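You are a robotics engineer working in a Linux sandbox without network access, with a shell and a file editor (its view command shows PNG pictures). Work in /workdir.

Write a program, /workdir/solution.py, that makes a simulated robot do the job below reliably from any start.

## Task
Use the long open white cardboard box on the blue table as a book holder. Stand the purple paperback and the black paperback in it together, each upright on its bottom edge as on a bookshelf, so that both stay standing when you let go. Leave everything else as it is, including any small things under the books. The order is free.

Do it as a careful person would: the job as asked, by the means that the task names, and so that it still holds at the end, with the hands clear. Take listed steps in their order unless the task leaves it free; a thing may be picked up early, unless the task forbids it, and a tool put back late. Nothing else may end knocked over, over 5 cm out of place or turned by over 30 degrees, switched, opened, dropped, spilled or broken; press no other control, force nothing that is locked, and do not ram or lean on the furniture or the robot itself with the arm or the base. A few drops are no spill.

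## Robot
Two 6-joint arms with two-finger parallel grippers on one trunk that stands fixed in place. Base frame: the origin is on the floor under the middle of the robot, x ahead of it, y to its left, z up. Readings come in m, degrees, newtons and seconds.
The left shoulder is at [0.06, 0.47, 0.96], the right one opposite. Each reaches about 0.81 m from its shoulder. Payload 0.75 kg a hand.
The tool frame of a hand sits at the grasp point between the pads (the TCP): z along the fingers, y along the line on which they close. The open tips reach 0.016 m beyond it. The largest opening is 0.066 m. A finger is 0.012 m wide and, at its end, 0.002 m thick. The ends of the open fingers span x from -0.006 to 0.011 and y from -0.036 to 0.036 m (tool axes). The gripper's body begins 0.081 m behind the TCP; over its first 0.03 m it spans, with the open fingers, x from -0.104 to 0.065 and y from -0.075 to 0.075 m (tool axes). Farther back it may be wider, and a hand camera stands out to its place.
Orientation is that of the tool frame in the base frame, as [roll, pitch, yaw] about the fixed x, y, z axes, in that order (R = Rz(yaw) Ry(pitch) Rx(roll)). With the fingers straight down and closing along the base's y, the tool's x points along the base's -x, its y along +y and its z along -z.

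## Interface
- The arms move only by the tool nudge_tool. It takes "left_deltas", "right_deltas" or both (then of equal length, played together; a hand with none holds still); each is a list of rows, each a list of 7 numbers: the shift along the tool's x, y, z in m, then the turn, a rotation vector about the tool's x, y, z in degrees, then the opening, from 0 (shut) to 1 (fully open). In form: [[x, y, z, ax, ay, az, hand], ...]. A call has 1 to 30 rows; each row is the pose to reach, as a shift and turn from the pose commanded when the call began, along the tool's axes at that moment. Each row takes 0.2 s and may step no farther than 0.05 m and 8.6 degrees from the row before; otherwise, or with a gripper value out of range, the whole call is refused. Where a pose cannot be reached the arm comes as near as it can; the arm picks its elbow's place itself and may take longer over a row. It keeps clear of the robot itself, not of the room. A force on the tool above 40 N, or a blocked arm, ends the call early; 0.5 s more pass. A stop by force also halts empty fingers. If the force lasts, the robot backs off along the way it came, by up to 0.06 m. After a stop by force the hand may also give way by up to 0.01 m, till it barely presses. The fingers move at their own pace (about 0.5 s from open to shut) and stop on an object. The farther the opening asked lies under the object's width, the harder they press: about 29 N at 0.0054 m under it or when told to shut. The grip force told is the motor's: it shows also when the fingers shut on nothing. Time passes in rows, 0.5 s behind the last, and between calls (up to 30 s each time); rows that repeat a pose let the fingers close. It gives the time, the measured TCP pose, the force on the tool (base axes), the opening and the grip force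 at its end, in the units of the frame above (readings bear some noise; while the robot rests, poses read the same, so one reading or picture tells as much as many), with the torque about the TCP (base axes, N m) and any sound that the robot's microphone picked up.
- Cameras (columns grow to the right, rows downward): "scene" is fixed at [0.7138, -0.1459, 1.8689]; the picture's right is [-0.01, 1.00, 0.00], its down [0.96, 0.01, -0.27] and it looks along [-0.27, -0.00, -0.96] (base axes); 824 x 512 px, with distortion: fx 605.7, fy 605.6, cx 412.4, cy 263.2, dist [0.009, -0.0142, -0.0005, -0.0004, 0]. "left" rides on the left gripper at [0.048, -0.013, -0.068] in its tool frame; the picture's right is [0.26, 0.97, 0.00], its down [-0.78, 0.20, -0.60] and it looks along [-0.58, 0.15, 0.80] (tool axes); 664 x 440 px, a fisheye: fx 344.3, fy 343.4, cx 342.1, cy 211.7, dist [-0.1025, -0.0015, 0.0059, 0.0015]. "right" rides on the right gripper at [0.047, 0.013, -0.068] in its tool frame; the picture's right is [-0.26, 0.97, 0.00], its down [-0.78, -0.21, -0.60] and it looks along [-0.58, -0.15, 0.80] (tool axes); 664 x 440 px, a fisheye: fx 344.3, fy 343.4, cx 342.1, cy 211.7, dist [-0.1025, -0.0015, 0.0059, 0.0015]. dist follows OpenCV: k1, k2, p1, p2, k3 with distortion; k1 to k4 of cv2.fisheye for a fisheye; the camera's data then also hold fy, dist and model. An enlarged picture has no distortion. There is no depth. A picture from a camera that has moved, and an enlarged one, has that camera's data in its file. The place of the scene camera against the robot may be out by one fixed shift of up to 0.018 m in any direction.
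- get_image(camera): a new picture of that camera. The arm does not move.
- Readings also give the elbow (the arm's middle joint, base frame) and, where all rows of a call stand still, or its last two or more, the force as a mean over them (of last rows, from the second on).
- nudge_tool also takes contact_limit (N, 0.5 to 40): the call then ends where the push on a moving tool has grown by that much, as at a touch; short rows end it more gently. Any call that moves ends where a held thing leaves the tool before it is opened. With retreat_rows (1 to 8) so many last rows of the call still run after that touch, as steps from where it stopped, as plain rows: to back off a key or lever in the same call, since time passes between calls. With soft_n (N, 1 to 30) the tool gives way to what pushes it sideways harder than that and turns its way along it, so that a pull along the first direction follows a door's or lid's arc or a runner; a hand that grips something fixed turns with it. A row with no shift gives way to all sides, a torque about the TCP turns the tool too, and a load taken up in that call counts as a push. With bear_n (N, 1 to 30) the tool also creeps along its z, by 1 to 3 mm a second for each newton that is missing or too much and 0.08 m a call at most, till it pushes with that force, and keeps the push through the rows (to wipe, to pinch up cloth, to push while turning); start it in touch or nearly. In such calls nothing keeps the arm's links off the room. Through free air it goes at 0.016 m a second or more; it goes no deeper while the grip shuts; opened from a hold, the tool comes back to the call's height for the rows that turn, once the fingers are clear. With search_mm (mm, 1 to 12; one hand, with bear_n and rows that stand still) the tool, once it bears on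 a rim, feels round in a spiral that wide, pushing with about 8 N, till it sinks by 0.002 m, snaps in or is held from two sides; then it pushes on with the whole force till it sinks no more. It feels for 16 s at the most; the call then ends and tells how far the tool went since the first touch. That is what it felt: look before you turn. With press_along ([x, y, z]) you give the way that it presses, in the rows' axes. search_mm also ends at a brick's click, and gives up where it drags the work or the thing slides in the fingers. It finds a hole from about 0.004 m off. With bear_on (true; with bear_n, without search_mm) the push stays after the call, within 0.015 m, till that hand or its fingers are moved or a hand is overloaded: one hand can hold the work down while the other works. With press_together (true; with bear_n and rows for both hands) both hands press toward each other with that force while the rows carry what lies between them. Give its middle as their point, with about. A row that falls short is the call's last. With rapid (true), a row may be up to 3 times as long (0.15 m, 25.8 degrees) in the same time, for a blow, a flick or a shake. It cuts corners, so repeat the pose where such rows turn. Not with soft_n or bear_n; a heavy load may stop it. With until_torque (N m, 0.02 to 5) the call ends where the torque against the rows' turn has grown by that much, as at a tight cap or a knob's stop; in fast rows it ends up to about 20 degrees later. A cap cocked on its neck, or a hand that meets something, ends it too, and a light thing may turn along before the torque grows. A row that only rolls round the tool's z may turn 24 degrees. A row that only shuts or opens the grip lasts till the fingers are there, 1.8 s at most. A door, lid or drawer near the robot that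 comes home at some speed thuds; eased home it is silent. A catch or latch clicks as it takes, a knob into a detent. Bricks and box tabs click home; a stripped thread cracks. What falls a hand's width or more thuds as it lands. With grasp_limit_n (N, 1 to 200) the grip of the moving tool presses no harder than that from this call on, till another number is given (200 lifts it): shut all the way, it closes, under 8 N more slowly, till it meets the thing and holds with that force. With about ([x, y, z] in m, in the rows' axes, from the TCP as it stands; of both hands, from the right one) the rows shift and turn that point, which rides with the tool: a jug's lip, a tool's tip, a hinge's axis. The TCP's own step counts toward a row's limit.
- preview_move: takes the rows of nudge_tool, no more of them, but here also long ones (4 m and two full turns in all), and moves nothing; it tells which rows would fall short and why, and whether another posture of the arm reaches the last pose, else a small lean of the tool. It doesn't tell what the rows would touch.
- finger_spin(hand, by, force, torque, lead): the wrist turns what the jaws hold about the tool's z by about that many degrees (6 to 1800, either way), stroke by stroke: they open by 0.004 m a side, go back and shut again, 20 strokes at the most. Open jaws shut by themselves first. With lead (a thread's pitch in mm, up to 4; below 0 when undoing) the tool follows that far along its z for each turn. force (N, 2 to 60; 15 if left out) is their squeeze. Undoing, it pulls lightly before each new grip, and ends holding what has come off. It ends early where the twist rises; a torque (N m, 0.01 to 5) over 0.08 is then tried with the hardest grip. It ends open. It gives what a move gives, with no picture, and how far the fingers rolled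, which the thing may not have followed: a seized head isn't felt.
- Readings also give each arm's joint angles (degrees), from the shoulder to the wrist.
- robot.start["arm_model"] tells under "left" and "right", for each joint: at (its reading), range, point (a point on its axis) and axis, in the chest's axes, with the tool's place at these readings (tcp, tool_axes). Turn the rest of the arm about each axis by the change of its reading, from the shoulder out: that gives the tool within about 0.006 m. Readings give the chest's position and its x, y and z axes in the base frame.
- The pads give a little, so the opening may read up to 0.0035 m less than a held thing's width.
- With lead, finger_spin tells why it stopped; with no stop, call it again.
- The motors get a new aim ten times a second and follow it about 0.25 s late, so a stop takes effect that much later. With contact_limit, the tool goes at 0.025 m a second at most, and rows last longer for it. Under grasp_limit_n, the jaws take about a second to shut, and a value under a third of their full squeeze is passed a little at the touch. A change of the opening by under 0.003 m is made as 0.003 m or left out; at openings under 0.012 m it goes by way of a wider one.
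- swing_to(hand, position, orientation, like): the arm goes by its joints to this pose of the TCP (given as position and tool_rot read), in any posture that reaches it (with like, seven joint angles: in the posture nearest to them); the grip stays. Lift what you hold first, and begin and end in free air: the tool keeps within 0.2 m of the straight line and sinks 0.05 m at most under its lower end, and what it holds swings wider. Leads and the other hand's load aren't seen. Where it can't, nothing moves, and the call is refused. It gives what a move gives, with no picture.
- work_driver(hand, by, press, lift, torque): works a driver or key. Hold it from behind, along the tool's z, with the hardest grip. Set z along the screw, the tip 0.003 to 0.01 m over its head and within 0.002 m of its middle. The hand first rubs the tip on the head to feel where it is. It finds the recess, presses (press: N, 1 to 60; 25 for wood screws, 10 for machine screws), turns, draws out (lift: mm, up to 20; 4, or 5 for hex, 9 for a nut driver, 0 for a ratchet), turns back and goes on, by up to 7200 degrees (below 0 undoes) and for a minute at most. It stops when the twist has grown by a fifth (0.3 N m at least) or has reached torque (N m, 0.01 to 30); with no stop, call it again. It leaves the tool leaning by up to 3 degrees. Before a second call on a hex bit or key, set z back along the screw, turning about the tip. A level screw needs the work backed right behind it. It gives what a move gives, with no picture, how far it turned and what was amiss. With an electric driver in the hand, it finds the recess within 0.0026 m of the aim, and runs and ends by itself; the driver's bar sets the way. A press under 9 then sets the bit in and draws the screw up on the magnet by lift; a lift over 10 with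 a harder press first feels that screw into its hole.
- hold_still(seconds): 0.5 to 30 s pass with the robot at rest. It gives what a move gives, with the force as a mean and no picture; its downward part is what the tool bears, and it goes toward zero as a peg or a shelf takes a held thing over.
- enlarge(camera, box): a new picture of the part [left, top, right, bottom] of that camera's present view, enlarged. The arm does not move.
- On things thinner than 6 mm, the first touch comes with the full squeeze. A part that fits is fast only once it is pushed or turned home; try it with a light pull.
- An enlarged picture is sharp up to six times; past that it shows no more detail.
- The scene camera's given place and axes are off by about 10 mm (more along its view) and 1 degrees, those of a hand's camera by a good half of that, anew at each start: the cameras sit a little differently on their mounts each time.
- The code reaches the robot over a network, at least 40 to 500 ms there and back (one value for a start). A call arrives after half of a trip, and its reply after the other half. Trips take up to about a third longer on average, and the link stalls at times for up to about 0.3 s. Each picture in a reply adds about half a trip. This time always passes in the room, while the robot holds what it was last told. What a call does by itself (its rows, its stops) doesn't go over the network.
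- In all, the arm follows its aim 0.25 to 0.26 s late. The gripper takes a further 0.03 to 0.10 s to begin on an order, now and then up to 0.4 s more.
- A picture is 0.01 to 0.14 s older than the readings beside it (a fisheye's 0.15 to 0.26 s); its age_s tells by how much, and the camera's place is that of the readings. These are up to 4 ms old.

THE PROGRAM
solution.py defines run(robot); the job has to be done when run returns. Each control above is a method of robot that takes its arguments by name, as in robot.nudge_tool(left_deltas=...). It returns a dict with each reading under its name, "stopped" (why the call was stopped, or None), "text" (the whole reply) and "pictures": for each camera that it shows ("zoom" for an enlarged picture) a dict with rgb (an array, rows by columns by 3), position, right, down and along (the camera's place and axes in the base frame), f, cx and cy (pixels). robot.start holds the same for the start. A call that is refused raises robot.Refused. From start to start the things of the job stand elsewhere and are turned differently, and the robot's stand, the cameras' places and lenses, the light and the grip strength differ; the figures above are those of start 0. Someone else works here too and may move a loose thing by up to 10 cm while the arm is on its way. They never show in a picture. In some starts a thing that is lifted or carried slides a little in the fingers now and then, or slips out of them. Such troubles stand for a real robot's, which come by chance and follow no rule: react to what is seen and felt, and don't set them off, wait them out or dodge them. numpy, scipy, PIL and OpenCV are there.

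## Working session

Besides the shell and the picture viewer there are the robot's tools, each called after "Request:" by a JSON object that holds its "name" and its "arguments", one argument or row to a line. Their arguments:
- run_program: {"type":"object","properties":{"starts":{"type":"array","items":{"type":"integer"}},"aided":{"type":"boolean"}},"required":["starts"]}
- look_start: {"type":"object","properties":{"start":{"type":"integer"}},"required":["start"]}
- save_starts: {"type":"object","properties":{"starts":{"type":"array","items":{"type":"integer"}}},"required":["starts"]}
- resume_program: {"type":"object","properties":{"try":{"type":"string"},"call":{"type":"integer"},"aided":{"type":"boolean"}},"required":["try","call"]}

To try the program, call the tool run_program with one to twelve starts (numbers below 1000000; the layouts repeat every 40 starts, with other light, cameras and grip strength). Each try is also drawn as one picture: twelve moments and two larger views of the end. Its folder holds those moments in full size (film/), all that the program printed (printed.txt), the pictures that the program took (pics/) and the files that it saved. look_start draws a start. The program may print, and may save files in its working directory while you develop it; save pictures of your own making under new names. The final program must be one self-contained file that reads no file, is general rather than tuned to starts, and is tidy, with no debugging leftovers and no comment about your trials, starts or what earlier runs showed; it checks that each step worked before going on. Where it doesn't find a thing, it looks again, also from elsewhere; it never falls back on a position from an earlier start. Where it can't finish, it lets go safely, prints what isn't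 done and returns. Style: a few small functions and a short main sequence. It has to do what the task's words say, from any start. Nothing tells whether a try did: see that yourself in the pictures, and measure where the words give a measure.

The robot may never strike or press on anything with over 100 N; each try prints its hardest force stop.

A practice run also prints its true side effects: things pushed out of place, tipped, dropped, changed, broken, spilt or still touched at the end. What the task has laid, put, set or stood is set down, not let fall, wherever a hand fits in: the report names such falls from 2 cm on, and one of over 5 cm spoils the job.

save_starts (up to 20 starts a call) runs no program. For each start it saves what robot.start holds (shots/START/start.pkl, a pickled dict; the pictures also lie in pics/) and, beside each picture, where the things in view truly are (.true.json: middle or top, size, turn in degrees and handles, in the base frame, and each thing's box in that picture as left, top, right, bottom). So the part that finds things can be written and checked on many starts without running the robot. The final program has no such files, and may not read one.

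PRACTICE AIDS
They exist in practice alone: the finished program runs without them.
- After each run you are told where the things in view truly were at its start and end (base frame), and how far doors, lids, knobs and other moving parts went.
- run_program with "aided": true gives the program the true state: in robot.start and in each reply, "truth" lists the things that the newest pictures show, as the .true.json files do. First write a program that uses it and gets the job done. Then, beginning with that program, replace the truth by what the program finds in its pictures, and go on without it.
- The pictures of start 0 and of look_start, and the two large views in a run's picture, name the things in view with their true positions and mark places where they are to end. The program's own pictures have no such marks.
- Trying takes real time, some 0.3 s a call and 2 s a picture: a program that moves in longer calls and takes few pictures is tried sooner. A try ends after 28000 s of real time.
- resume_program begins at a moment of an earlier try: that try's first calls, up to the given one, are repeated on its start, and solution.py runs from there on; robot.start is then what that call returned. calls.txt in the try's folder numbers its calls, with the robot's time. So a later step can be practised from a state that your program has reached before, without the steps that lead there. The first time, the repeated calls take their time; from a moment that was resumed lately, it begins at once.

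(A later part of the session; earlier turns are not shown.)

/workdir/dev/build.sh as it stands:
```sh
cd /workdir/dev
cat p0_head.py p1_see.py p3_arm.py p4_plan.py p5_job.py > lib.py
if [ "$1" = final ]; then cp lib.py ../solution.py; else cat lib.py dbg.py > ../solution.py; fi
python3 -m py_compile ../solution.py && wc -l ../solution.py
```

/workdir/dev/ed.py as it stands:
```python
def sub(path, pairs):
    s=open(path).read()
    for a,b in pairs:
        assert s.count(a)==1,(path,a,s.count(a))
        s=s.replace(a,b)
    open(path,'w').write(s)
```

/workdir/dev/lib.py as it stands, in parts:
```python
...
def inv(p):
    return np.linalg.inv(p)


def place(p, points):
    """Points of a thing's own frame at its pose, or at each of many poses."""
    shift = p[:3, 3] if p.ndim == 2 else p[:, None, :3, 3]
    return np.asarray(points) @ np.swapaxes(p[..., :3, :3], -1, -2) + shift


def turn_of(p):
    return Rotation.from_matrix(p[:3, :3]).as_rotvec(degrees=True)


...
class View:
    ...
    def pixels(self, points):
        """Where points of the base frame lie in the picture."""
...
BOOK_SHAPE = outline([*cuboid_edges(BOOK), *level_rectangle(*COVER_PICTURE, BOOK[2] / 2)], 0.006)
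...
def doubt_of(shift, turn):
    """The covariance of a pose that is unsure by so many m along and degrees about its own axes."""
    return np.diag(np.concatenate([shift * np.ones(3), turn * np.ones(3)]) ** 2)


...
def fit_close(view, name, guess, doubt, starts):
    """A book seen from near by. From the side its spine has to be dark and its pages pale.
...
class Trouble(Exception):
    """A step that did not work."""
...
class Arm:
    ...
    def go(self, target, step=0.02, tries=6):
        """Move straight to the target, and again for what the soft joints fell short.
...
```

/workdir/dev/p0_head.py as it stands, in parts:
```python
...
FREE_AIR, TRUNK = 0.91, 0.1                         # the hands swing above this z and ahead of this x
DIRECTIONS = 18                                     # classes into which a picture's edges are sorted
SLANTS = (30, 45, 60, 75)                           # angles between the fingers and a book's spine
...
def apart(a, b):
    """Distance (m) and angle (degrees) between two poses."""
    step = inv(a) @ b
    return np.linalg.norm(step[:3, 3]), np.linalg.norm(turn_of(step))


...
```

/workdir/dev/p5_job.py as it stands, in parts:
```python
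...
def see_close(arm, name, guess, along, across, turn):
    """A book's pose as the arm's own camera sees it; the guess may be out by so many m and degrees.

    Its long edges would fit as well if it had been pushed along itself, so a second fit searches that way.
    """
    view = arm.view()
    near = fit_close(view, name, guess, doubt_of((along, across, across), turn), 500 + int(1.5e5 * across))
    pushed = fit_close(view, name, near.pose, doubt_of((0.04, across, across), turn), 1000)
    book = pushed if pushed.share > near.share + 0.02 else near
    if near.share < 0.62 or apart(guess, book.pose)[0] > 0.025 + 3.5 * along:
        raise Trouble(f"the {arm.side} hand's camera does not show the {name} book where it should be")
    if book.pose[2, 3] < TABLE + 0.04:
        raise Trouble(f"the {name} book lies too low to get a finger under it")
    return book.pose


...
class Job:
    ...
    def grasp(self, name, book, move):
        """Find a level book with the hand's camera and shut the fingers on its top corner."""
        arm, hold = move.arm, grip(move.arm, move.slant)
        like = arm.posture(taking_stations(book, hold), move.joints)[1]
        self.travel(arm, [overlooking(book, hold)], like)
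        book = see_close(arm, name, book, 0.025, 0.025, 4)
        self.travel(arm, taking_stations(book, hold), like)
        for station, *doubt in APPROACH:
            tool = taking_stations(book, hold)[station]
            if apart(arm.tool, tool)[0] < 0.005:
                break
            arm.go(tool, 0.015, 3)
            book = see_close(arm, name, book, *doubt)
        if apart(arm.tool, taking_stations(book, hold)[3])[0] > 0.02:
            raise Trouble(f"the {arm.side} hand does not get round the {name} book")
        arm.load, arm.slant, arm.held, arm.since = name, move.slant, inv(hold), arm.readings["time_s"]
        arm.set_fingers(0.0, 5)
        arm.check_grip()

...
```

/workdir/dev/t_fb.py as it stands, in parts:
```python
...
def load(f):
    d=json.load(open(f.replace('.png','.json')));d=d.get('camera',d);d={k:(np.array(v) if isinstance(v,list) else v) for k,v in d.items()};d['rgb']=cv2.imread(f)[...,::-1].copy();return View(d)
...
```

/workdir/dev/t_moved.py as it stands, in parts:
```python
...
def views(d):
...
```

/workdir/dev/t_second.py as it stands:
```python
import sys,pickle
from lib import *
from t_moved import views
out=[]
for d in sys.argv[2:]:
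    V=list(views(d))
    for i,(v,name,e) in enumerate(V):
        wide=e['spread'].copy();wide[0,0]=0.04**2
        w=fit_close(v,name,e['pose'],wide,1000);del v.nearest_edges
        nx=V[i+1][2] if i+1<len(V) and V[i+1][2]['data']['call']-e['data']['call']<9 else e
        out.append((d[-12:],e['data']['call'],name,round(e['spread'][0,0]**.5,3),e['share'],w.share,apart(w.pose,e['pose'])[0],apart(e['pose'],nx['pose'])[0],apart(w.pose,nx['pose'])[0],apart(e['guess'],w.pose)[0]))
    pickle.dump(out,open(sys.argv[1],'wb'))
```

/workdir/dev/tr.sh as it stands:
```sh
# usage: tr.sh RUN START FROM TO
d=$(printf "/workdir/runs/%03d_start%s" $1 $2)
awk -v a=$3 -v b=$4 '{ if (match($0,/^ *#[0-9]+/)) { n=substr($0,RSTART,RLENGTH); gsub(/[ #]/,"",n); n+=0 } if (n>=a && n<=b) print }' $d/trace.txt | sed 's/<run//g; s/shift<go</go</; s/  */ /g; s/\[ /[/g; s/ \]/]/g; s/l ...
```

```bash
cd /workdir/dev; sh tr.sh 20 97 20 34 170 | grep -v swing; cat > t_two.py <<'E'
import sys
from lib import *
from t_moved import views
ims=[]
for d,c in (('020_start97',26),('027_start155',120)):
    for v,name,e in views('/workdir/runs/'+d):
        if e['data']['call']!=c: continue
        wide=e['spread'].copy();wide[0,0]=0.04**2
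        w=fit_close(v,name,e['pose'],wide,1000);print((inv(e['pose'])@w.pose)[:3,3].round(3),turn_of(inv(e['pose'])@w.pose).round(1))
        im=cv2.resize(v.rgb[...,::-1].copy(),None,fx=1.5,fy=1.5)
        for p,col in ((e['pose'],(0,255,0)),(w.pose,(0,0,255))):
            for px in v.pixels(place(p,BOOK_SHAPE[0])): cv2.circle(im,tuple((px*1.5).astype(int).tolist()),1,col,-1)
        ims.append(im[:520,150:850])
cv2.imwrite('/workdir/view/a.png',np.hstack(ims))
E
python3 t_two.py
```

```text
 #20 t35 r go<grasp<take p[0.472 -0.365 0.878] q[-13 39 122 -76 -88 -67] F[-10 2 9] w0.0659 
#21 right 
 fit see_close<grasp 0.88 n256 at [0.565 -0.256 0.812] h-11.0 lean [-2. 6.5] step [9. -17. -10.] [-1.3 -0.5 -0.]
 #22 t38 r go<grasp<take p[0.478 -0.334 0.818] q[-8 50 118 -71 -87 -75] F[-10 1 9] w0.0659 
 #23 t39 r go<grasp<take p[0.479 -0.333 0.815] q[-7 50 117 -71 -87 -75] F[-10 0 10] w0.0659 
#24 right 
 fit see_close<grasp 0.92 n256 at [0.566 -0.257 0.81] h-11.4 lean [-1.9 6.6] step [1. -1. -2.] [0.2 -0.2 -0.4]
 #25 t42 r go<grasp<take p[0.493 -0.278 0.815] q[2 51 115 -62 -84 -74] F[-10 -1 10] w0.0659 
#26 right 
 fit see_close<grasp 0.88 n256 at [0.559 -0.257 0.809] h-11.3 lean [-2.1 6.9] step [-7. -1. -1.] [0.2 0.3 0.1]
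 #27 t44 r go<grasp<take p[0.491 -0.278 0.815] q[2 51 115 -61 -85 -75] F[6 0 4] w0.0659 
 #28 t46 r go<grasp<take p[0.485 -0.278 0.813] q[2 51 116 -61 -85 -75] F[6 0 2] w0.0659 
#29 right 
 fit see_close<grasp 0.87 n256 at [0.559 -0.258 0.809] h-11.4 lean [-2.1 7.4] step [1. -1. 0.] [0.6 -0. -0.2]
 #30 t49 r set_fingers<grasp<take<advance p[0.484 -0.278 0.812] q[2 51 117 -61 -85 -75] F[6 1 0] w0.0218 
 #31 t52 r go<take<advance p[0.484 -0.279 0.964] q[2 22 124 -66 -75 -54] F[11 0 -14] w0.0216 
REFUSED after #33 it found no way there; nothing moved [19. 5. 0. 97. -14. 19. 13.]
[-0.016  0.016 -0.006] [ 0.4 -0.1 -0.2]
[-0.01   0.02   0.003] [-0.1 -0.1 -0.4]
```

View /workdir/view/a.png

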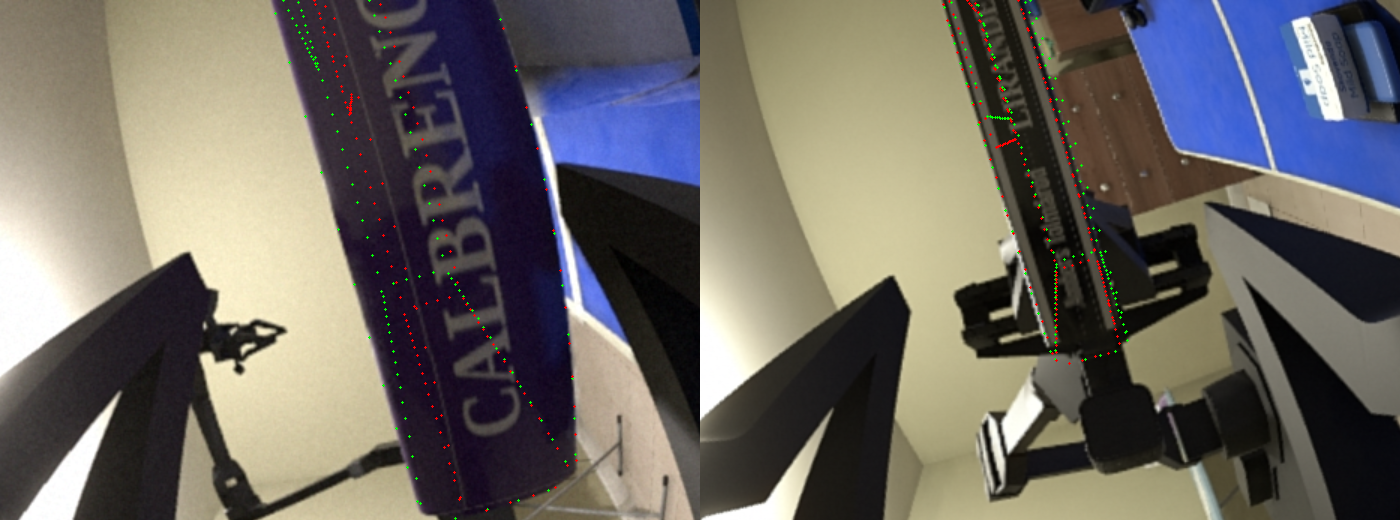

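```bash
cd /workdir/dev; python3 - <<'E'
import pickle,numpy as np
o=pickle.load(open('m1.pkl','rb'))+pickle.load(open('m2.pkl','rb'))
A=np.array([r[3:] for r in o],float);al,off,sh,err,ws,werr,ap=A.T
fa=(abs(err)>=0.012)&(off!=0)
g=(ws-sh)[fa];i=np.argsort(g)
print(np.column_stack([g,err[fa],werr[fa],al[fa]])[i][:14].round(3)); print(np.percentile(abs(werr[fa]),[50,90,100]))
E
```

```text
[[ 0.03   0.034  0.003  0.003]
 [ 0.043 -0.019 -0.     0.003]
 [ 0.064  0.044  0.     0.005]
 [ 0.076 -0.024 -0.     0.005]
 [ 0.078  0.034 -0.     0.005]
 [ 0.082  0.027 -0.     0.005]
 [ 0.084  0.014  0.001  0.005]
 [ 0.091  0.053  0.004  0.005]
 [ 0.098 -0.054 -0.011  0.005]
 [ 0.107  0.013 -0.001  0.005]
 [ 0.11   0.04  -0.     0.013]
 [ 0.117 -0.037  0.     0.013]
 [ 0.135  0.026  0.001  0.005]
 [ 0.138  0.021 -0.     0.003]]
[0.00044271 0.00278996 0.01251594]
```

```bash
cd /workdir/dev; sed -i 's/near.share + 0.02 else near/near.share + 0.07 else near/' p5_job.py; sh build.sh; cat tmp_shift.py >> ../solution.py; python3 -m py_compile ../solution.py
```

```text
1312 ../solution.py
```

Request:
{"name": "run_program", "arguments": {
  "starts": [86,90,93,96,116,155],
  "aided": true
}}

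```text
start 86: the program ran to its end; ended at 324 s after 213 calls; force stops 0; side effects: none; picture: runs/029_start86/film.png
truly, at the start (base frame, m): paperback middle [0.551, -0.238, 0.799], turned 88.0 degrees; tissue box middle [0.521, -0.003, 0.756], turned 9.0 degrees; paperback middle [0.55, 0.257, 0.799], turned 88.0 degrees; soap box middle [0.55, 0.25, 0.771], turned 180.0 degrees; power bank middle [0.55, 0.25, 0.746], turned -180.0 degrees; wallet middle [0.55, 0.25, 0.729], turned 180.0 degrees; soap box middle [0.55, -0.25, 0.737], turned 180.0 degrees
truly, at the end (base frame, m): paperback middle [0.51, -0.038, 0.812], turned -80.0 degrees; tissue box middle [0.521, -0.003, 0.756], turned 9.0 degrees; paperback middle [0.533, 0.023, 0.812], turned 101.0 degrees
truly, parts that move: back right wheel turns from 0 (shut) to 360 (open) degrees: 0 at the start, 0 to 0 on the way, 0 at the end; lid inner wheel turns from 0 (shut) to 360 (open) degrees: 0 at the start, 0 to 0 on the way, 0 at the end; back right castor turns from 0 (shut) to 360 (open) degrees: -2.2 at the start, -2.2 to -2.2 on the way, -2.2 at the end; lid inner castor turns from 0 (shut) to 360 (open) degrees: 1.9 at the start, 1.9 to 1.9 on the way, 1.9 at the end; back left wheel turns from 0 (shut) to 360 (open) degrees: -0 at the start, -0 to -0 on the way, -0 at the end; back left castor turns from 0 (shut) to 360 (open) degrees: 2.2 at the start, 2.2 to 2.2 on the way, 2.2 at the end
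FAULT #12 book before first look [-0.006  0.044]
FAULT #37 box [0.023 0.022]
TROUBLE #42 the box is not where it was __init__<stand<_s<advance
FAULT #121 book after look 2 [-0.004 -0.028]
FAULT #134 box [-0.027  0.015]
TROUBLE #139 the box is not where it was __init__<stand<_s<advance
The purple book stands in the box. The black book stands in the box.

start 90: the program ran to its end; ended at 379 s after 274 calls; force stops 0; side effects: none; picture: runs/029_start90/film.png
truly, at the start (base frame, m): paperback middle [0.551, -0.288, 0.799], turned 88.0 degrees; tissue box middle [0.55, 0.001, 0.756], turned -37.0 degrees; paperback middle [0.55, 0.207, 0.799], turned 88.0 degrees; soap box middle [0.55, 0.2, 0.771], turned 180.0 degrees; power bank middle [0.55, 0.2, 0.746], turned -180.0 degrees; wallet middle [0.55, 0.2, 0.729], turned 180.0 degrees
truly, at the end (base frame, m): paperback middle [0.544, -0.03, 0.812], turned 53.0 degrees; tissue box middle [0.55, 0.001, 0.756], turned -37.0 degrees; paperback middle [0.592, 0.005, 0.812], turned 53.0 degrees
truly, parts that move: back right wheel turns from 0 (shut) to 360 (open) degrees: 0 at the start, 0 to 0 on the way, 0 at the end; lid inner wheel turns from 0 (shut) to 360 (open) degrees: 0 at the start, 0 to 0 on the way, 0 at the end; back right castor turns from 0 (shut) to 360 (open) degrees: -2.2 at the start, -2.2 to -2.2 on the way, -2.2 at the end; lid inner castor turns from 0 (shut) to 360 (open) degrees: 1.9 at the start, 1.9 to 1.9 on the way, 1.9 at the end; back left wheel turns from 0 (shut) to 360 (open) degrees: -0 at the start, -0 to -0 on the way, -0 at the end; back left castor turns from 0 (shut) to 360 (open) degrees: 2.2 at the start, 2.2 to 2.2 on the way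, 2.2 at the end
FAULT #10 book before first look [0.027 0.037]
FAULT #36 box [0.002 0.046]
TROUBLE #40 the box is not where it was __init__<stand<_s<advance
FAULT #111 book after look 2 [ 0.048 -0.004]
TROUBLE #114 the right hand's camera does not show the purple book where it should be see_close<see_close<grasp<take<_t<advance
FAULT #178 box [0.03  0.057]
TROUBLE #182 the box is not where it was __init__<stand<_s<advance
TROUBLE #204 the box is not where it was __init__<stand<_s<advance
The purple book stands in the box. The black book stands in the box.

start 93: the program ran to its end; ended at 543 s after 293 calls; force stops 0; side effects: none; picture: runs/029_start93/film.png
truly, at the start (base frame, m): paperback middle [0.551, -0.188, 0.799], turned 88.0 degrees; tissue box middle [0.473, 0.022, 0.756], turned 101.0 degrees; paperback middle [0.55, 0.307, 0.799], turned 88.0 degrees; soap box middle [0.55, 0.3, 0.771], turned 180.0 degrees; power bank middle [0.55, 0.3, 0.746], turned -180.0 degrees; wallet middle [0.55, 0.3, 0.729], turned 180.0 degrees
truly, at the end (base frame, m): paperback middle [0.456, -0.158, 0.731], turned 8.0 degrees; tissue box middle [0.474, 0.035, 0.756], turned 100.0 degrees; paperback middle [0.5, 0.051, 0.812], turned 10.0 degrees
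truly, parts that move: lid inner wheel turns from 0 (shut) to 360 (open) degrees: 0 at the start, 0 to 0 on the way, 0 at the end; lid inner castor turns from 0 (shut) to 360 (open) degrees: 1.9 at the start, 1.9 to 1.9 on the way, 1.9 at the end; back right wheel turns from 0 (shut) to 360 (open) degrees: 0 at the start, 0 to 0 on the way, 0 at the end; back right castor turns from 0 (shut) to 360 (open) degrees: -2.2 at the start, -2.2 to -2.2 on the way, -2.2 at the end; back left wheel turns from 0 (shut) to 360 (open) degrees: -0 at the start, -0 to -0 on the way, -0 at the end; back left castor turns from 0 (shut) to 360 (open) degrees: 2.2 at the start, 2.2 to 2.2 on the way, 2.2 at the end
FAULT #9 book before first look [ 0.013 -0.072]
FAULT #33 box [-0.016 -0.06 ]
TROUBLE #37 the box is not where it was __init__<stand<_s<advance
FAULT #111 book after look 2 [ 0.042 -0.021]
FAULT #137 box [ 0.07  -0.013]
TROUBLE #142 the box is not where it was __init__<stand<_s<advance
TROUBLE #192 the right arm stopped: stopped in row 15 (right hand): the arm was blocked; the commanded pose is now the measured one call<lower<set_down<lower_in<stand<_s<advance
TROUBLE #216 the right arm stopped: stopped (right hand): the held thing left the tool; the commanded pose is now the measured one call<swing<travel<travel<lay_down<advance
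TROUBLE #239 the right hand's camera does not show the purple book where it should be see_close<see_close<grasp<take<_t<advance
TROUBLE #260 the right hand's camera does not show the purple book where it should be see_close<see_close<grasp<take<_t<advance
Not done: the purple book does not stand upright in the box. The black book stands in the box.

start 96: the program ran to its end; ended at 366 s after 244 calls; force stops 0; side effects: none; picture: runs/029_start96/film.png
truly, at the start (base frame, m): paperback middle [0.551, -0.288, 0.799], turned 88.0 degrees; tissue box middle [0.544, -0.021, 0.756], turned -142.0 degrees; paperback middle [0.55, 0.207, 0.799], turned 88.0 degrees; soap box middle [0.55, 0.2, 0.771], turned 180.0 degrees; power bank middle [0.55, 0.2, 0.746], turned -180.0 degrees; wallet middle [0.55, 0.2, 0.729], turned 180.0 degrees; soap box middle [0.55, -0.3, 0.737], turned 180.0 degrees; back left wheel middle [0.728, 0.149, 0.754], turned to -0.0 degrees (shut 0.0, open 360.0)
truly, at the end (base frame, m): paperback middle [0.574, -0.023, 0.812], turned -50.0 degrees; tissue box middle [0.544, -0.021, 0.756], turned -142.0 degrees; paperback middle [0.518, 0.01, 0.812], turned -50.0 degrees
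truly, parts that move: back left wheel turns from 0 (shut) to 360 (open) degrees: -0 at the start, -0 to -0 on the way, -0 at the end; back right wheel turns from 0 (shut) to 360 (open) degrees: 0 at the start, 0 to 0 on the way, 0 at the end; back left castor turns from 0 (shut) to 360 (open) degrees: 2.2 at the start, 2.2 to 2.2 on the way, 2.2 at the end; back right castor turns from 0 (shut) to 360 (open) degrees: -2.2 at the start, -2.2 to -2.2 on the way, -2.2 at the end; lid inner wheel turns from 0 (shut) to 360 (open) degrees: 0 at the start, 0 to 0 on the way, 0 at the end; lid inner castor turns from 0 (shut) to 360 (open) degrees: 1.9 at the start, 1.9 to 1.9 on the way, 1.9 at the end; lid outer wheel turns from 0 (shut) to 360 (open) degrees: -0 at the start, -0 to -0 on the way, -0 at the end; lid outer castor turns from 0 (shut) to 360 (open) degrees: -2 at the start, -2 to -2 on the way, -2 at the end
FAULT #11 book before first look [0.027 0.033]
FAULT #35 box [ 0.043 -0.014]
TROUBLE #39 the box is not where it was __init__<stand<_s<advance
FAULT #116 book after look 1 [ 0.08  -0.002]
refused after 166
FAULT #174 box [0.018 0.098]
TROUBLE #179 the box is not where it was __init__<stand<_s<advance
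The purple book stands in the box. The black book stands in the box.

start 116: the program ran to its end; ended at 372 s after 269 calls; force stops 0; side effects: none; picture: runs/029_start116/film.png
truly, at the start (base frame, m): paperback middle [0.502, -0.239, 0.802], turned 0.0 degrees; tissue box middle [0.466, -0.078, 0.756], turned 55.0 degrees; paperback middle [0.5, 0.257, 0.799], turned 88.0 degrees; soap box middle [0.5, 0.25, 0.771], turned 180.0 degrees; soap box middle [0.5, -0.25, 0.737], turned -180.0 degrees; power bank middle [0.5, 0.25, 0.746], turned -180.0 degrees; wallet middle [0.5, 0.25, 0.729], turned 180.0 degrees
truly, at the end (base frame, m): paperback middle [0.498, -0.073, 0.812], turned -33.0 degrees; tissue box middle [0.466, -0.078, 0.756], turned 55.0 degrees; paperback middle [0.426, -0.081, 0.812], turned -34.0 degrees
truly, parts that move: back left wheel turns from 0 (shut) to 360 (open) degrees: -0 at the start, -0 to -0 on the way, -0 at the end; back left castor turns from 0 (shut) to 360 (open) degrees: 2.2 at the start, 2.2 to 2.2 on the way, 2.2 at the end; back right wheel turns from 0 (shut) to 360 (open) degrees: 0 at the start, 0 to 0 on the way, 0 at the end; back right castor turns from 0 (shut) to 360 (open) degrees: -2.2 at the start, -2.2 to -2.2 on the way, -2.2 at the end; lid inner wheel turns from 0 (shut) to 360 (open) degrees: 0 at the start, 0 to 0 on the way, 0 at the end; lid inner castor turns from 0 (shut) to 360 (open) degrees: 1.9 at the start, 1.9 to 1.9 on the way, 1.9 at the end
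FAULT #11 book before first look [-0.065 -0.036]
FAULT #39 box [-0.067  0.02 ]
TROUBLE #44 the box is not where it was __init__<stand<_s<advance
FAULT #109 book after look 1 [-0.034 -0.022]
TROUBLE #114 the left hand's camera does not show the black book where it should be see_close<see_close<grasp<take<_t<advance
FAULT #200 box [0.064 0.008]
TROUBLE #204 the box is not where it was __init__<stand<_s<advance
The purple book stands in the box. The black book stands in the box.

start 155: the program ran to its end; ended at 368 s after 256 calls; force stops 0; side effects: none; picture: runs/029_start155/film.png
truly, at the start (base frame, m): paperback middle [0.551, -0.288, 0.799], turned 88.0 degrees; tissue box middle [0.519, -0.074, 0.756], turned -132.0 degrees; paperback middle [0.55, 0.207, 0.799], turned 88.0 degrees; soap box middle [0.55, 0.2, 0.771], turned 180.0 degrees; power bank middle [0.55, 0.2, 0.746], turned -180.0 degrees; wallet middle [0.55, 0.2, 0.729], turned 180.0 degrees
truly, at the end (base frame, m): paperback middle [0.562, -0.084, 0.812], turned -45.0 degrees; tissue box middle [0.519, -0.074, 0.756], turned -132.0 degrees; paperback middle [0.513, -0.082, 0.812], turned -45.0 degrees
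truly, parts that move: back right wheel turns from 0 (shut) to 360 (open) degrees: 0 at the start, 0 to 0 on the way, 0 at the end; back right castor turns from 0 (shut) to 360 (open) degrees: -2.2 at the start, -2.2 to -2.2 on the way, -2.2 at the end; lid inner wheel turns from 0 (shut) to 360 (open) degrees: 0 at the start, 0 to 0 on the way, 0 at the end; lid inner castor turns from 0 (shut) to 360 (open) degrees: 1.9 at the start, 1.9 to 1.9 on the way, 1.9 at the end; back left wheel turns from 0 (shut) to 360 (open) degrees: -0 at the start, -0 to -0 on the way, -0 at the end; back left castor turns from 0 (shut) to 360 (open) degrees: 2.2 at the start, 2.2 to 2.2 on the way, 2.2 at the end
FAULT #12 book before first look [ 0.023 -0.063]
FAULT #33 box [0.051 0.037]
TROUBLE #37 the box is not where it was __init__<stand<_s<advance
FAULT #111 book after look 1 [0.046 0.008]
refused after 166
FAULT #181 box [0.012 0.074]
TROUBLE #186 the box is not where it was __init__<stand<_s<advance
The purple book stands in the box. The black book stands in the box.
```

```bash
cd /workdir/dev; sh tr.sh 29 93 108 135 210 | grep -v swing | sed -E 's/pap\[0\.[45][0-9]* 0\.0[0-9]* 0.812\] y[0-9-]* t0 f0.723//'; echo ...; sh tr.sh 29 93 150 216 200 | grep -v -E "^ fit|^#.*scene|swing.*stand" | sed -E 's/pap\[0\.[45][0-9]* 0\.0[0-9]* 0.812\] y[0-9-]* t0 f0.723//; s/ t0 f0.720//'
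```

```text
 #109 t204 r go<grasp<take p[0.487 -0.33 0.878] q[-6 36 122 -72 -78 -68] F[-11 1 8] w0.0660 
 #110 t206 r go<grasp<take p[0.491 -0.331 0.879] q[-6 36 121 -71 -78 -68] F[-12 0 8] w0.0660 
#111 right pap[0.551 -0.188 0.799] y88 t90 f0.788 tis[0.473 0.022 0.756] y102 t0 f0.720 
 fit see_close<see_close 0.81 n256 at [0.59 -0.213 0.795] h-13.2 lean [0.1 0.3] step [8. -4. -17.] [-0.8 0.1 -0.5]
 fit see_close<see_close 0.82 n256 at [0.591 -0.213 0.795] h-13.4 lean [0.1 0.3] step [0. 0. -0.] [-0. 0. -0.1]
FAULT #111 book after look 2 [0.042 -0.021]
 #112 t210 r go<grasp<take p[0.545 -0.306 0.81] q[-2 52 105 -67 -76 -69] F[-12 -1 9] w0.0660 
 #113 t211 r go<grasp<take p[0.545 -0.305 0.807] q[-2 52 105 -67 -76 -69] F[-10 0 8] w0.0660 
#114 right pap[0.551 -0.188 0.799] y88 t90 f0.788 tis[0.473 0.022 0.756] y102 t0 f0.720 
 fit see_close<see_close 0.78 n256 at [0.639 -0.225 0.798] h-13.5 lean [0.1 0.2] step [5. 10. 3.] [-0.1 -0. -0.3]
 fit see_close<see_close 0.84 n256 at [0.593 -0.214 0.798] h-14.2 lean [-0.2 0.2] step [-47. 0. -0.] [0. 0.3 -0.7]
 #115 t214 r go<grasp<take p[0.564 -0.25 0.803] q[6 54 100 -60 -70 -67] F[-14 -4 8] w0.0658 
 #116 t216 r go<grasp<take p[0.566 -0.243 0.805] q[7 54 99 -59 -70 -67] F[-14 -4 8] w0.0658 
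#117 right pap[0.558 -0.165 0.799] y89 t90 f0.784 tis[0.473 0.022 0.756] y102 t0 f0.720 
 fit see_close<see_close 0.89 n256 at [0.647 -0.226 0.781] h-13.1 lean [1.1 -1.6] step [8. 1. -18.] [-1.9 -1. 0.4]
 fit see_close<see_close 0.91 n256 at [0.647 -0.226 0.78] h-12.9 lean [1.1 -1.8] step [-0. 0. -0.] [-0.2 0. 0.2]
 #118 t218 r go<grasp<take p[0.573 -0.24 0.795] q[7 56 96 -61 -70 -67] F[-17 -1 16] w0.0642 
 #119 t220 r go<grasp<take p[0.573 -0.24 0.794] q[7 56 95 -61 -69 -67] F[-17 1 18] w0.0634 
 #120 t221 r go<grasp<take p[0.574 -0.24 0.794] q[7 56 95 -61 -69 -67] F[-14 3 20] w0.0627 
#121 right pap[0.563 -0.164 0.799] y-90 t90 f0.788 tis[0.473 0.022 0.756] y102 t0 f0.720 
 fit see_close<see_close 0.86 n256 at [0.647 -0.23 0.775] h-12.7 lean [-0.2 -1.9] step [1. -4. -6.] [-0.3 1.4 0.5]
 fit see_close<see_close 0.91 n256 at [0.67 -0.234 0.775] h-12.6 lean [-0.1 -1.7] step [23. 1. -0.] [0.2 -0.1 0.1]
 #122 t223 r go<grasp<take p[0.579 -0.25 0.793] q[6 56 95 -62 -69 -66] F[-14 6 26] w0.0619 
 #123 t224 r go<grasp<take p[0.579 -0.251 0.792] q[6 56 95 -62 -69 -66] F[-4 4 27] w0.0611 
 #124 t226 r go<grasp<take p[0.579 -0.251 0.792] q[6 56 95 -62 -69 -66] F[-2 6 28] w0.0606 
#125 right pap[0.564 -0.172 0.799] y-105 t90 f0.787 tis[0.473 0.022 0.756] y102 t0 f0.720 
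 fit see_close<see_close 0.85 n256 at [0.648 -0.234 0.772] h-12.6 lean [-0.9 -2.1] step [2. -4. -3.] [-0.2 0.6 0.1]
 fit see_close<see_close 0.89 n256 at [0.684 -0.243 0.772] h-12.6 lean [-0.8 -2.1] step [37. -0. 0.] [0. -0.1 -0.1]
 #126 t239 r set_fingers<grasp<take<_t p[0.583 -0.257 0.797] q[5 56 95 -62 -69 -66] F[-9 2 35] w0.0229 
 #127 t242 r go<take<_t p[0.579 -0.256 0.892] q[6 38 101 -72 -58 -47] F[12 0 -12] w0.0216 
...
 #150 t282 l swing<travel<travel<park p[0.37 0.313 1.073] q[31 -14 105 -7 71 -4] F[1 -1 -10] w0.0658 
 #151 t284 l swing<travel<travel<park p[0.364 0.455 1.088] q[5 -15 102 -4 86 -12] F[2 -1 -9] w0.0658 
 #152 t286 l swing<travel<travel<park p[0.303 0.56 1.109] q[-20 -17 98 0 100 -20] F[2 0 -9] w0.0658 
 #153 t287 r swing<travel<travel<check_hold p[0.504 -0.261 1.048] q[2 19 108 101 77 141] F[-16 -1 -1] w0.0216 
 #154 t289 r swing<travel<travel<check_hold p[0.48 -0.087 1.016] q[27 25 103 118 57 135] F[-16 -9 -1] w0.0216 
 #156 t294 r swing<travel<travel<park p[0.508 -0.258 1.003] q[3 24 109 101 76 136] F[17 2 -9] w0.0216 
 #157 t296 r swing<travel<travel<park p[0.457 -0.415 1.014] q[-22 19 115 85 94 138] F[14 -4 -9] w0.0216 
SURVEY box [0.471 0.03 0.72] -79 {'purple': (array([0.547, -0.184, 0.808]), -8)} {'black': array([-0.019, 0.028, 0.092])}
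PLAN purple right 75 right 75 [0.016 -0.022 -1.] 0.34
#164 left pap[0.445 -0.337 0.992] y58 t86 f0.969 tis[0.473 0.022 0.756] y102 
 #172 t320 r go<stand<_s p[0.483 -0.122 1.103] q[19 28 70 76 82 -97] F[5 1 4] w0.0216 
#173 left pap[0.461 -0.05 1.075] y13 t3 f0.984 tis[0.473 0.022 0.756] y102 
SEEN #174 at [67. -26. 356.] lean [-2.9 2.] err [-1. 0. 1.] true tilt 3 foot 260
 #175 t326 r go<steer<lower_in p[0.499 -0.167 1.054] q[13 31 76 78 85 -106] F[3 2 2] w0.0218 
 #176 t327 r go<steer<lower_in p[0.498 -0.17 1.052] q[13 31 77 78 86 -106] F[6 3 2] w0.0216 
#177 left pap[0.473 -0.101 1.01] y13 t17 f0.908 tis[0.473 0.022 0.756] y102 
SEEN #178 at [120. -26. 293.] lean [-15.8 -1.3] err [-0. -0. 3.] true tilt 17 foot 185
 #179 t332 r go<steer<lower_in p[0.501 -0.172 1.047] q[12 36 80 93 92 -117] F[5 3 2] w0.0216 
#180 left pap[0.471 -0.095 1.022] y14 t2 f0.931 tis[0.473 0.022 0.756] y102 
SEEN #181 at [115. -26. 305.] lean [-2.5 -0.2] err [1. -0. 3.] true tilt 2 foot 208
 #182 t336 r go<steer<lower_in p[0.505 -0.174 1.049] q[12 36 81 96 92 -118] F[4 3 3] w0.0216 
#183 left pap[0.475 -0.095 1.027] y12 t1 f0.937 tis[0.473 0.022 0.756] y102 
SEEN #184 at [116. -23. 310.] lean [-0.1 -0.3] err [0. -0. 4.] true tilt 1 foot 214
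 #185 t342 r go<steer<lower_in p[0.479 -0.077 0.945] q[23 49 81 103 84 -130] F[-18 -9 4] w0.0216 
 #186 t344 r go<steer<lower_in p[0.484 -0.075 0.946] q[24 50 79 103 84 -131] F[-19 -8 4] w0.0216 
#187 left pap[0.449 0.003 0.925] y13 t1 f0.835 tis[0.473 0.022 0.756] y102 
SEEN #188 at [14. -26. 207.] lean [0.4 0.9] err [0. 1. 2.] true tilt 1 foot 112
 #189 t352 r lower<lower_in<stand<_s p[0.486 -0.074 0.876] q[24 59 75 104 85 -136] F[-18 -7 7] w0.0216 
#190 left pap[0.449 0.003 0.856] y13 t1 f0.766 tis[0.473 0.022 0.756] y102 
SEEN #191 at [14. -26. 138.] lean [-0.4 1.] err [1. 1. 2.] true tilt 1 foot 44
 #192 t359 r lower<set_down<lower_in<stand p[0.487 -0.072 0.843] q[24 64 71 104 85 -139] F[-11 -4 4] w0.0216 stopped in row 15 (right hand): the arm was blocked; the commanded pose is now the measured
Trouble: the right arm stopped: stopped in row 15 (right hand): the arm was blocked; the commanded pose is now the measured one.
TROUBLE #192 the right arm stopped: stopped in row 15 (right hand): the arm was blocked; the commanded pose is now the measured one
 #194 t361 r set_fingers<draw_back<_d p[0.487 -0.072 0.843] q[24 64 71 104 86 -139] F[-10 -4 3] w0.0216 ['stops so far: 1']
 #195 t364 l set_fingers<let_go<draw_back<_d p[0.269 0.157 0.963] q[63 -10 127 -22 35 23] F[-1 1 -2] w0.0658 ['stops so far: 1']
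 #196 t367 l go<let_go<draw_back p[0.236 0.185 1.02] q[67 -21 125 -19 50 21] F[2 -1 -9] w0.0658 ['stops so far: 1']
 #197 t368 l set_fingers<let_go<draw_back<_d p[0.236 0.185 1.021] q[67 -21 124 -19 50 21] F[3 -3 -9] w0.0658 ['stops so far: 1']
 #198 t370 l go<draw_back<_d p[0.235 0.185 1.078] q[67 -23 115 -17 61 17] F[2 -1 -8] w0.0658 ['stops so far: 1']
 #199 t373 r go<draw_back<_d p[0.487 -0.073 1.019] q[24 41 78 102 81 -120] F[-1 -1 -11] w0.0216 ['stops so far: 1']
 #200 t374 l swing<travel<travel<park p[0.324 0.31 1.083] q[38 -22 110 -11 74 4] F[-9 6 -9] w0.0658 ['stops so far: 1']
 #201 t376 l swing<travel<travel<park p[0.342 0.446 1.096] q[9 -20 104 -6 87 -8] F[-10 1 -9] w0.0658 ['stops so far: 1']
 #202 t378 l swing<travel<travel<park p[0.299 0.559 1.116] q[-20 -18 98 0 101 -20] F[-9 -4 -10] w0.0658 ['stops so far: 1']
 #203 t380 r swing<travel<travel<check_hold p[0.49 -0.072 1.004] q[24 41 81 102 78 -89] F[12 4 -3] w0.0216 ['stops so far: 1']
 #204 t382 r swing<travel<travel<check_hold p[0.492 -0.071 0.996] q[24 40 84 105 75 -57] F[19 8 -9] w0.0216 ['stops so far: 1']
 #205 t383 r swing<travel<travel<check_hold p[0.491 -0.07 0.999] q[25 38 87 107 72 -25] F[20 7 -9] w0.0216 ['stops so far: 1']
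 #206 t385 r swing<travel<travel<check_hold p[0.492 -0.071 1.002] q[25 36 90 109 69 7] F[18 7 -10] w0.0216 ['stops so far: 1']
 #207 t386 r swing<travel<travel<check_hold p[0.491 -0.073 1.003] q[26 34 93 111 66 39] F[18 8 -10] w0.0216 ['stops so far: 1']
 #208 t388 r swing<travel<travel<check_hold p[0.49 -0.076 1.002] q[26 32 96 114 63 70] F[18 7 -10] w0.0216 ['stops so far: 1']
 #209 t390 r swing<travel<travel<check_hold p[0.487 -0.08 1.002] q[27 29 100 116 60 103] F[17 6 -10] w0.0216 ['stops so far: 1']
 #210 t391 r swing<travel<travel<check_hold p[0.485 -0.085 1.] q[27 27 102 118 57 134] F[17 8 -10] w0.0216 ['stops so far: 1']
 #212 t397 r swing<travel<travel<park p[0.511 -0.258 0.995] q[3 25 108 101 76 136] F[17 2 -10] w0.0216 ['stops so far: 1']
 #213 t398 r swing<travel<travel<park p[0.457 -0.415 1.014] q[-22 19 114 85 95 138] F[15 -5 -9] w0.0216 ['stops so far: 1']
SURVEY box [0.466 0.03 0.72] -76 {'purple': (array([0.547, -0.184, 0.808]), -8)} {'black': array([-0.019, 0.028, 0.092])}
PLAN purple right 110.40974557706191 right 75 [0.016 -0.022 -1.] 99.35
 #216 t404 r swing<travel<travel<lay_down p[0.486 -0.244 0.972] q[4 32 99 87 86 142] F[16 1 -6] w0.0000 stopped (right hand): the held thing left the tool; the commanded pose is now the measured one [
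Trouble: the right arm stopped: stopped (right hand): the held thing left the tool; the commanded pose is now the measured one.
TROUBLE #216 the right arm stopped: stopped (right hand): the held thing left the tool; the commanded pose is now the measured one
```

```bash
cd /workdir/dev; python3 - <<'E'
from ed import sub
sub('p5_job.py',[('''    near = fit_close(view, name, guess, doubt_of((along, across, across), turn), 500 + int(1.5e5 * across))
    pushed = fit_close(view, name, near.pose, doubt_of((0.04, across, across), turn), 1000)
    book = pushed if pushed.share > near.share + 0.07 else near
    if near.share < 0.62 or apart(guess, book.pose)[0] > 0.025 + 3.5 * along:
''','''    book = fit_close(view, name, guess, doubt_of((along, across, across), turn), 500 + int(1.5e5 * across))
    rival = fit_close(view, name, book.pose, doubt_of((0.04, across, across), turn), 1000)
    if book.share < 0.62 or (rival.share > book.share and abs((inv(book.pose) @ rival.pose)[0, 3]) > 0.014):
''')])
E
sh build.sh
sed -i "s/apart(e\['guess'\],w.pose)\[0\]))/(inv(e['pose'])@w.pose)[0,3]))/" t_second.py
export OMP_NUM_THREADS=1 OPENBLAS_NUM_THREADS=1
D=$(ls -d /workdir/runs/019_* /workdir/runs/020_* /workdir/runs/027_*)
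(timeout 560 python3 t_second.py s1.pkl $(echo "$D" | head -18) &) ; timeout 560 python3 t_second.py s2.pkl $(echo "$D" | tail -18); sleep 15
python3 - <<'E'
import pickle,numpy as np,re,glob
o=pickle.load(open('s1.pkl','rb'))+pickle.load(open('s2.pkl','rb'));print(len(o))
print('start call name along | near wide | moved | near->next wide->next | along')
for r in o:
    if r[5]>r[4] and abs(r[9])>0.009: print(*r[:4],np.round(r[4:],3))
o=pickle.load(open('m1.pkl','rb'))+pickle.load(open('m2.pkl','rb'))
al,off,sh,err,ws,werr,ap=np.array([r[3:] for r in o],float).T
fa=(abs(err)>=0.015)&(off!=0);print('caught',(fa&(ws>sh)&(abs(werr-err)>0.014)).sum(),'of',fa.sum())
w=[(float(m[1]),f[14:26]) for r in ('019','020','027') for f in glob.glob('/workdir/runs/%s*/trace.txt'%r) for m in re.finditer(r'go<grasp.* w([\d.]+)',open(f).read())]
print(len(w),sorted(w)[:6])
E
```

```text
1311 ../solution.py
455
start call name along | near wide | moved | near->next wide->next | along
/019_start52 44 purple 0.005 [0.884 0.907 0.015 0.006 0.019 0.015]
/019_start75 124 black 0.005 [ 0.867  0.885  0.025  0.     0.025 -0.024]
020_start115 143 black 0.003 [ 0.835  0.842  0.01   0.001  0.01  -0.01 ]
020_start115 145 black 0.003 [ 0.833  0.85   0.013  0.     0.013 -0.013]
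020_start116 95 black 0.013 [0.743 0.796 0.022 0.014 0.009 0.022]
/020_start87 30 black 0.005 [0.875 0.88  0.021 0.    0.021 0.021]
/020_start97 26 purple 0.005 [ 0.878  0.937  0.024  0.001  0.025 -0.016]
027_start155 99 black 0.005 [0.889 0.903 0.009 0.002 0.009 0.009]
027_start155 120 black 0.005 [ 0.771  0.864  0.023  0.02   0.017 -0.01 ]
caught 48 of 48
748 [(0.0655, '019_start57/'), (0.0655, '019_start57/'), (0.0655, '019_start57/'), (0.0655, '019_start57/'), (0.0655, '019_start57/'), (0.0655, '019_start57/')]
```

```bash
cd /workdir/dev; python3 - <<'E'
from ed import sub
sub('p5_job.py',[('''    if book.share < 0.62 or (rival.share > book.share and abs((inv(book.pose) @ rival.pose)[0, 3]) > 0.014):
''','''    pushed = rival.share > book.share + 0.025 and abs((inv(book.pose) @ rival.pose)[0, 3]) > 0.014
    if book.share < 0.62 or pushed:
'''),
('''            arm.go(tool, 0.015, 3)
            book = see_close(arm, name, book, *doubt)
''','''            arm.go(tool, 0.015, 3)
            if arm.width < FULL_OPENING - 0.0015:
                raise Trouble(f"a finger of the {arm.side} hand presses on something")
            book = see_close(arm, name, book, *doubt)
''')])
sub('p0_head.py',[('''DIRECTIONS =''','''FULL_OPENING = 0.066
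DIRECTIONS =''')])
E
sh build.sh; awk 'length>120' lib.py; cat tmp_shift.py >> ../solution.py; python3 -m py_compile ../solution.py
```

```text
1315 ../solution.py
```

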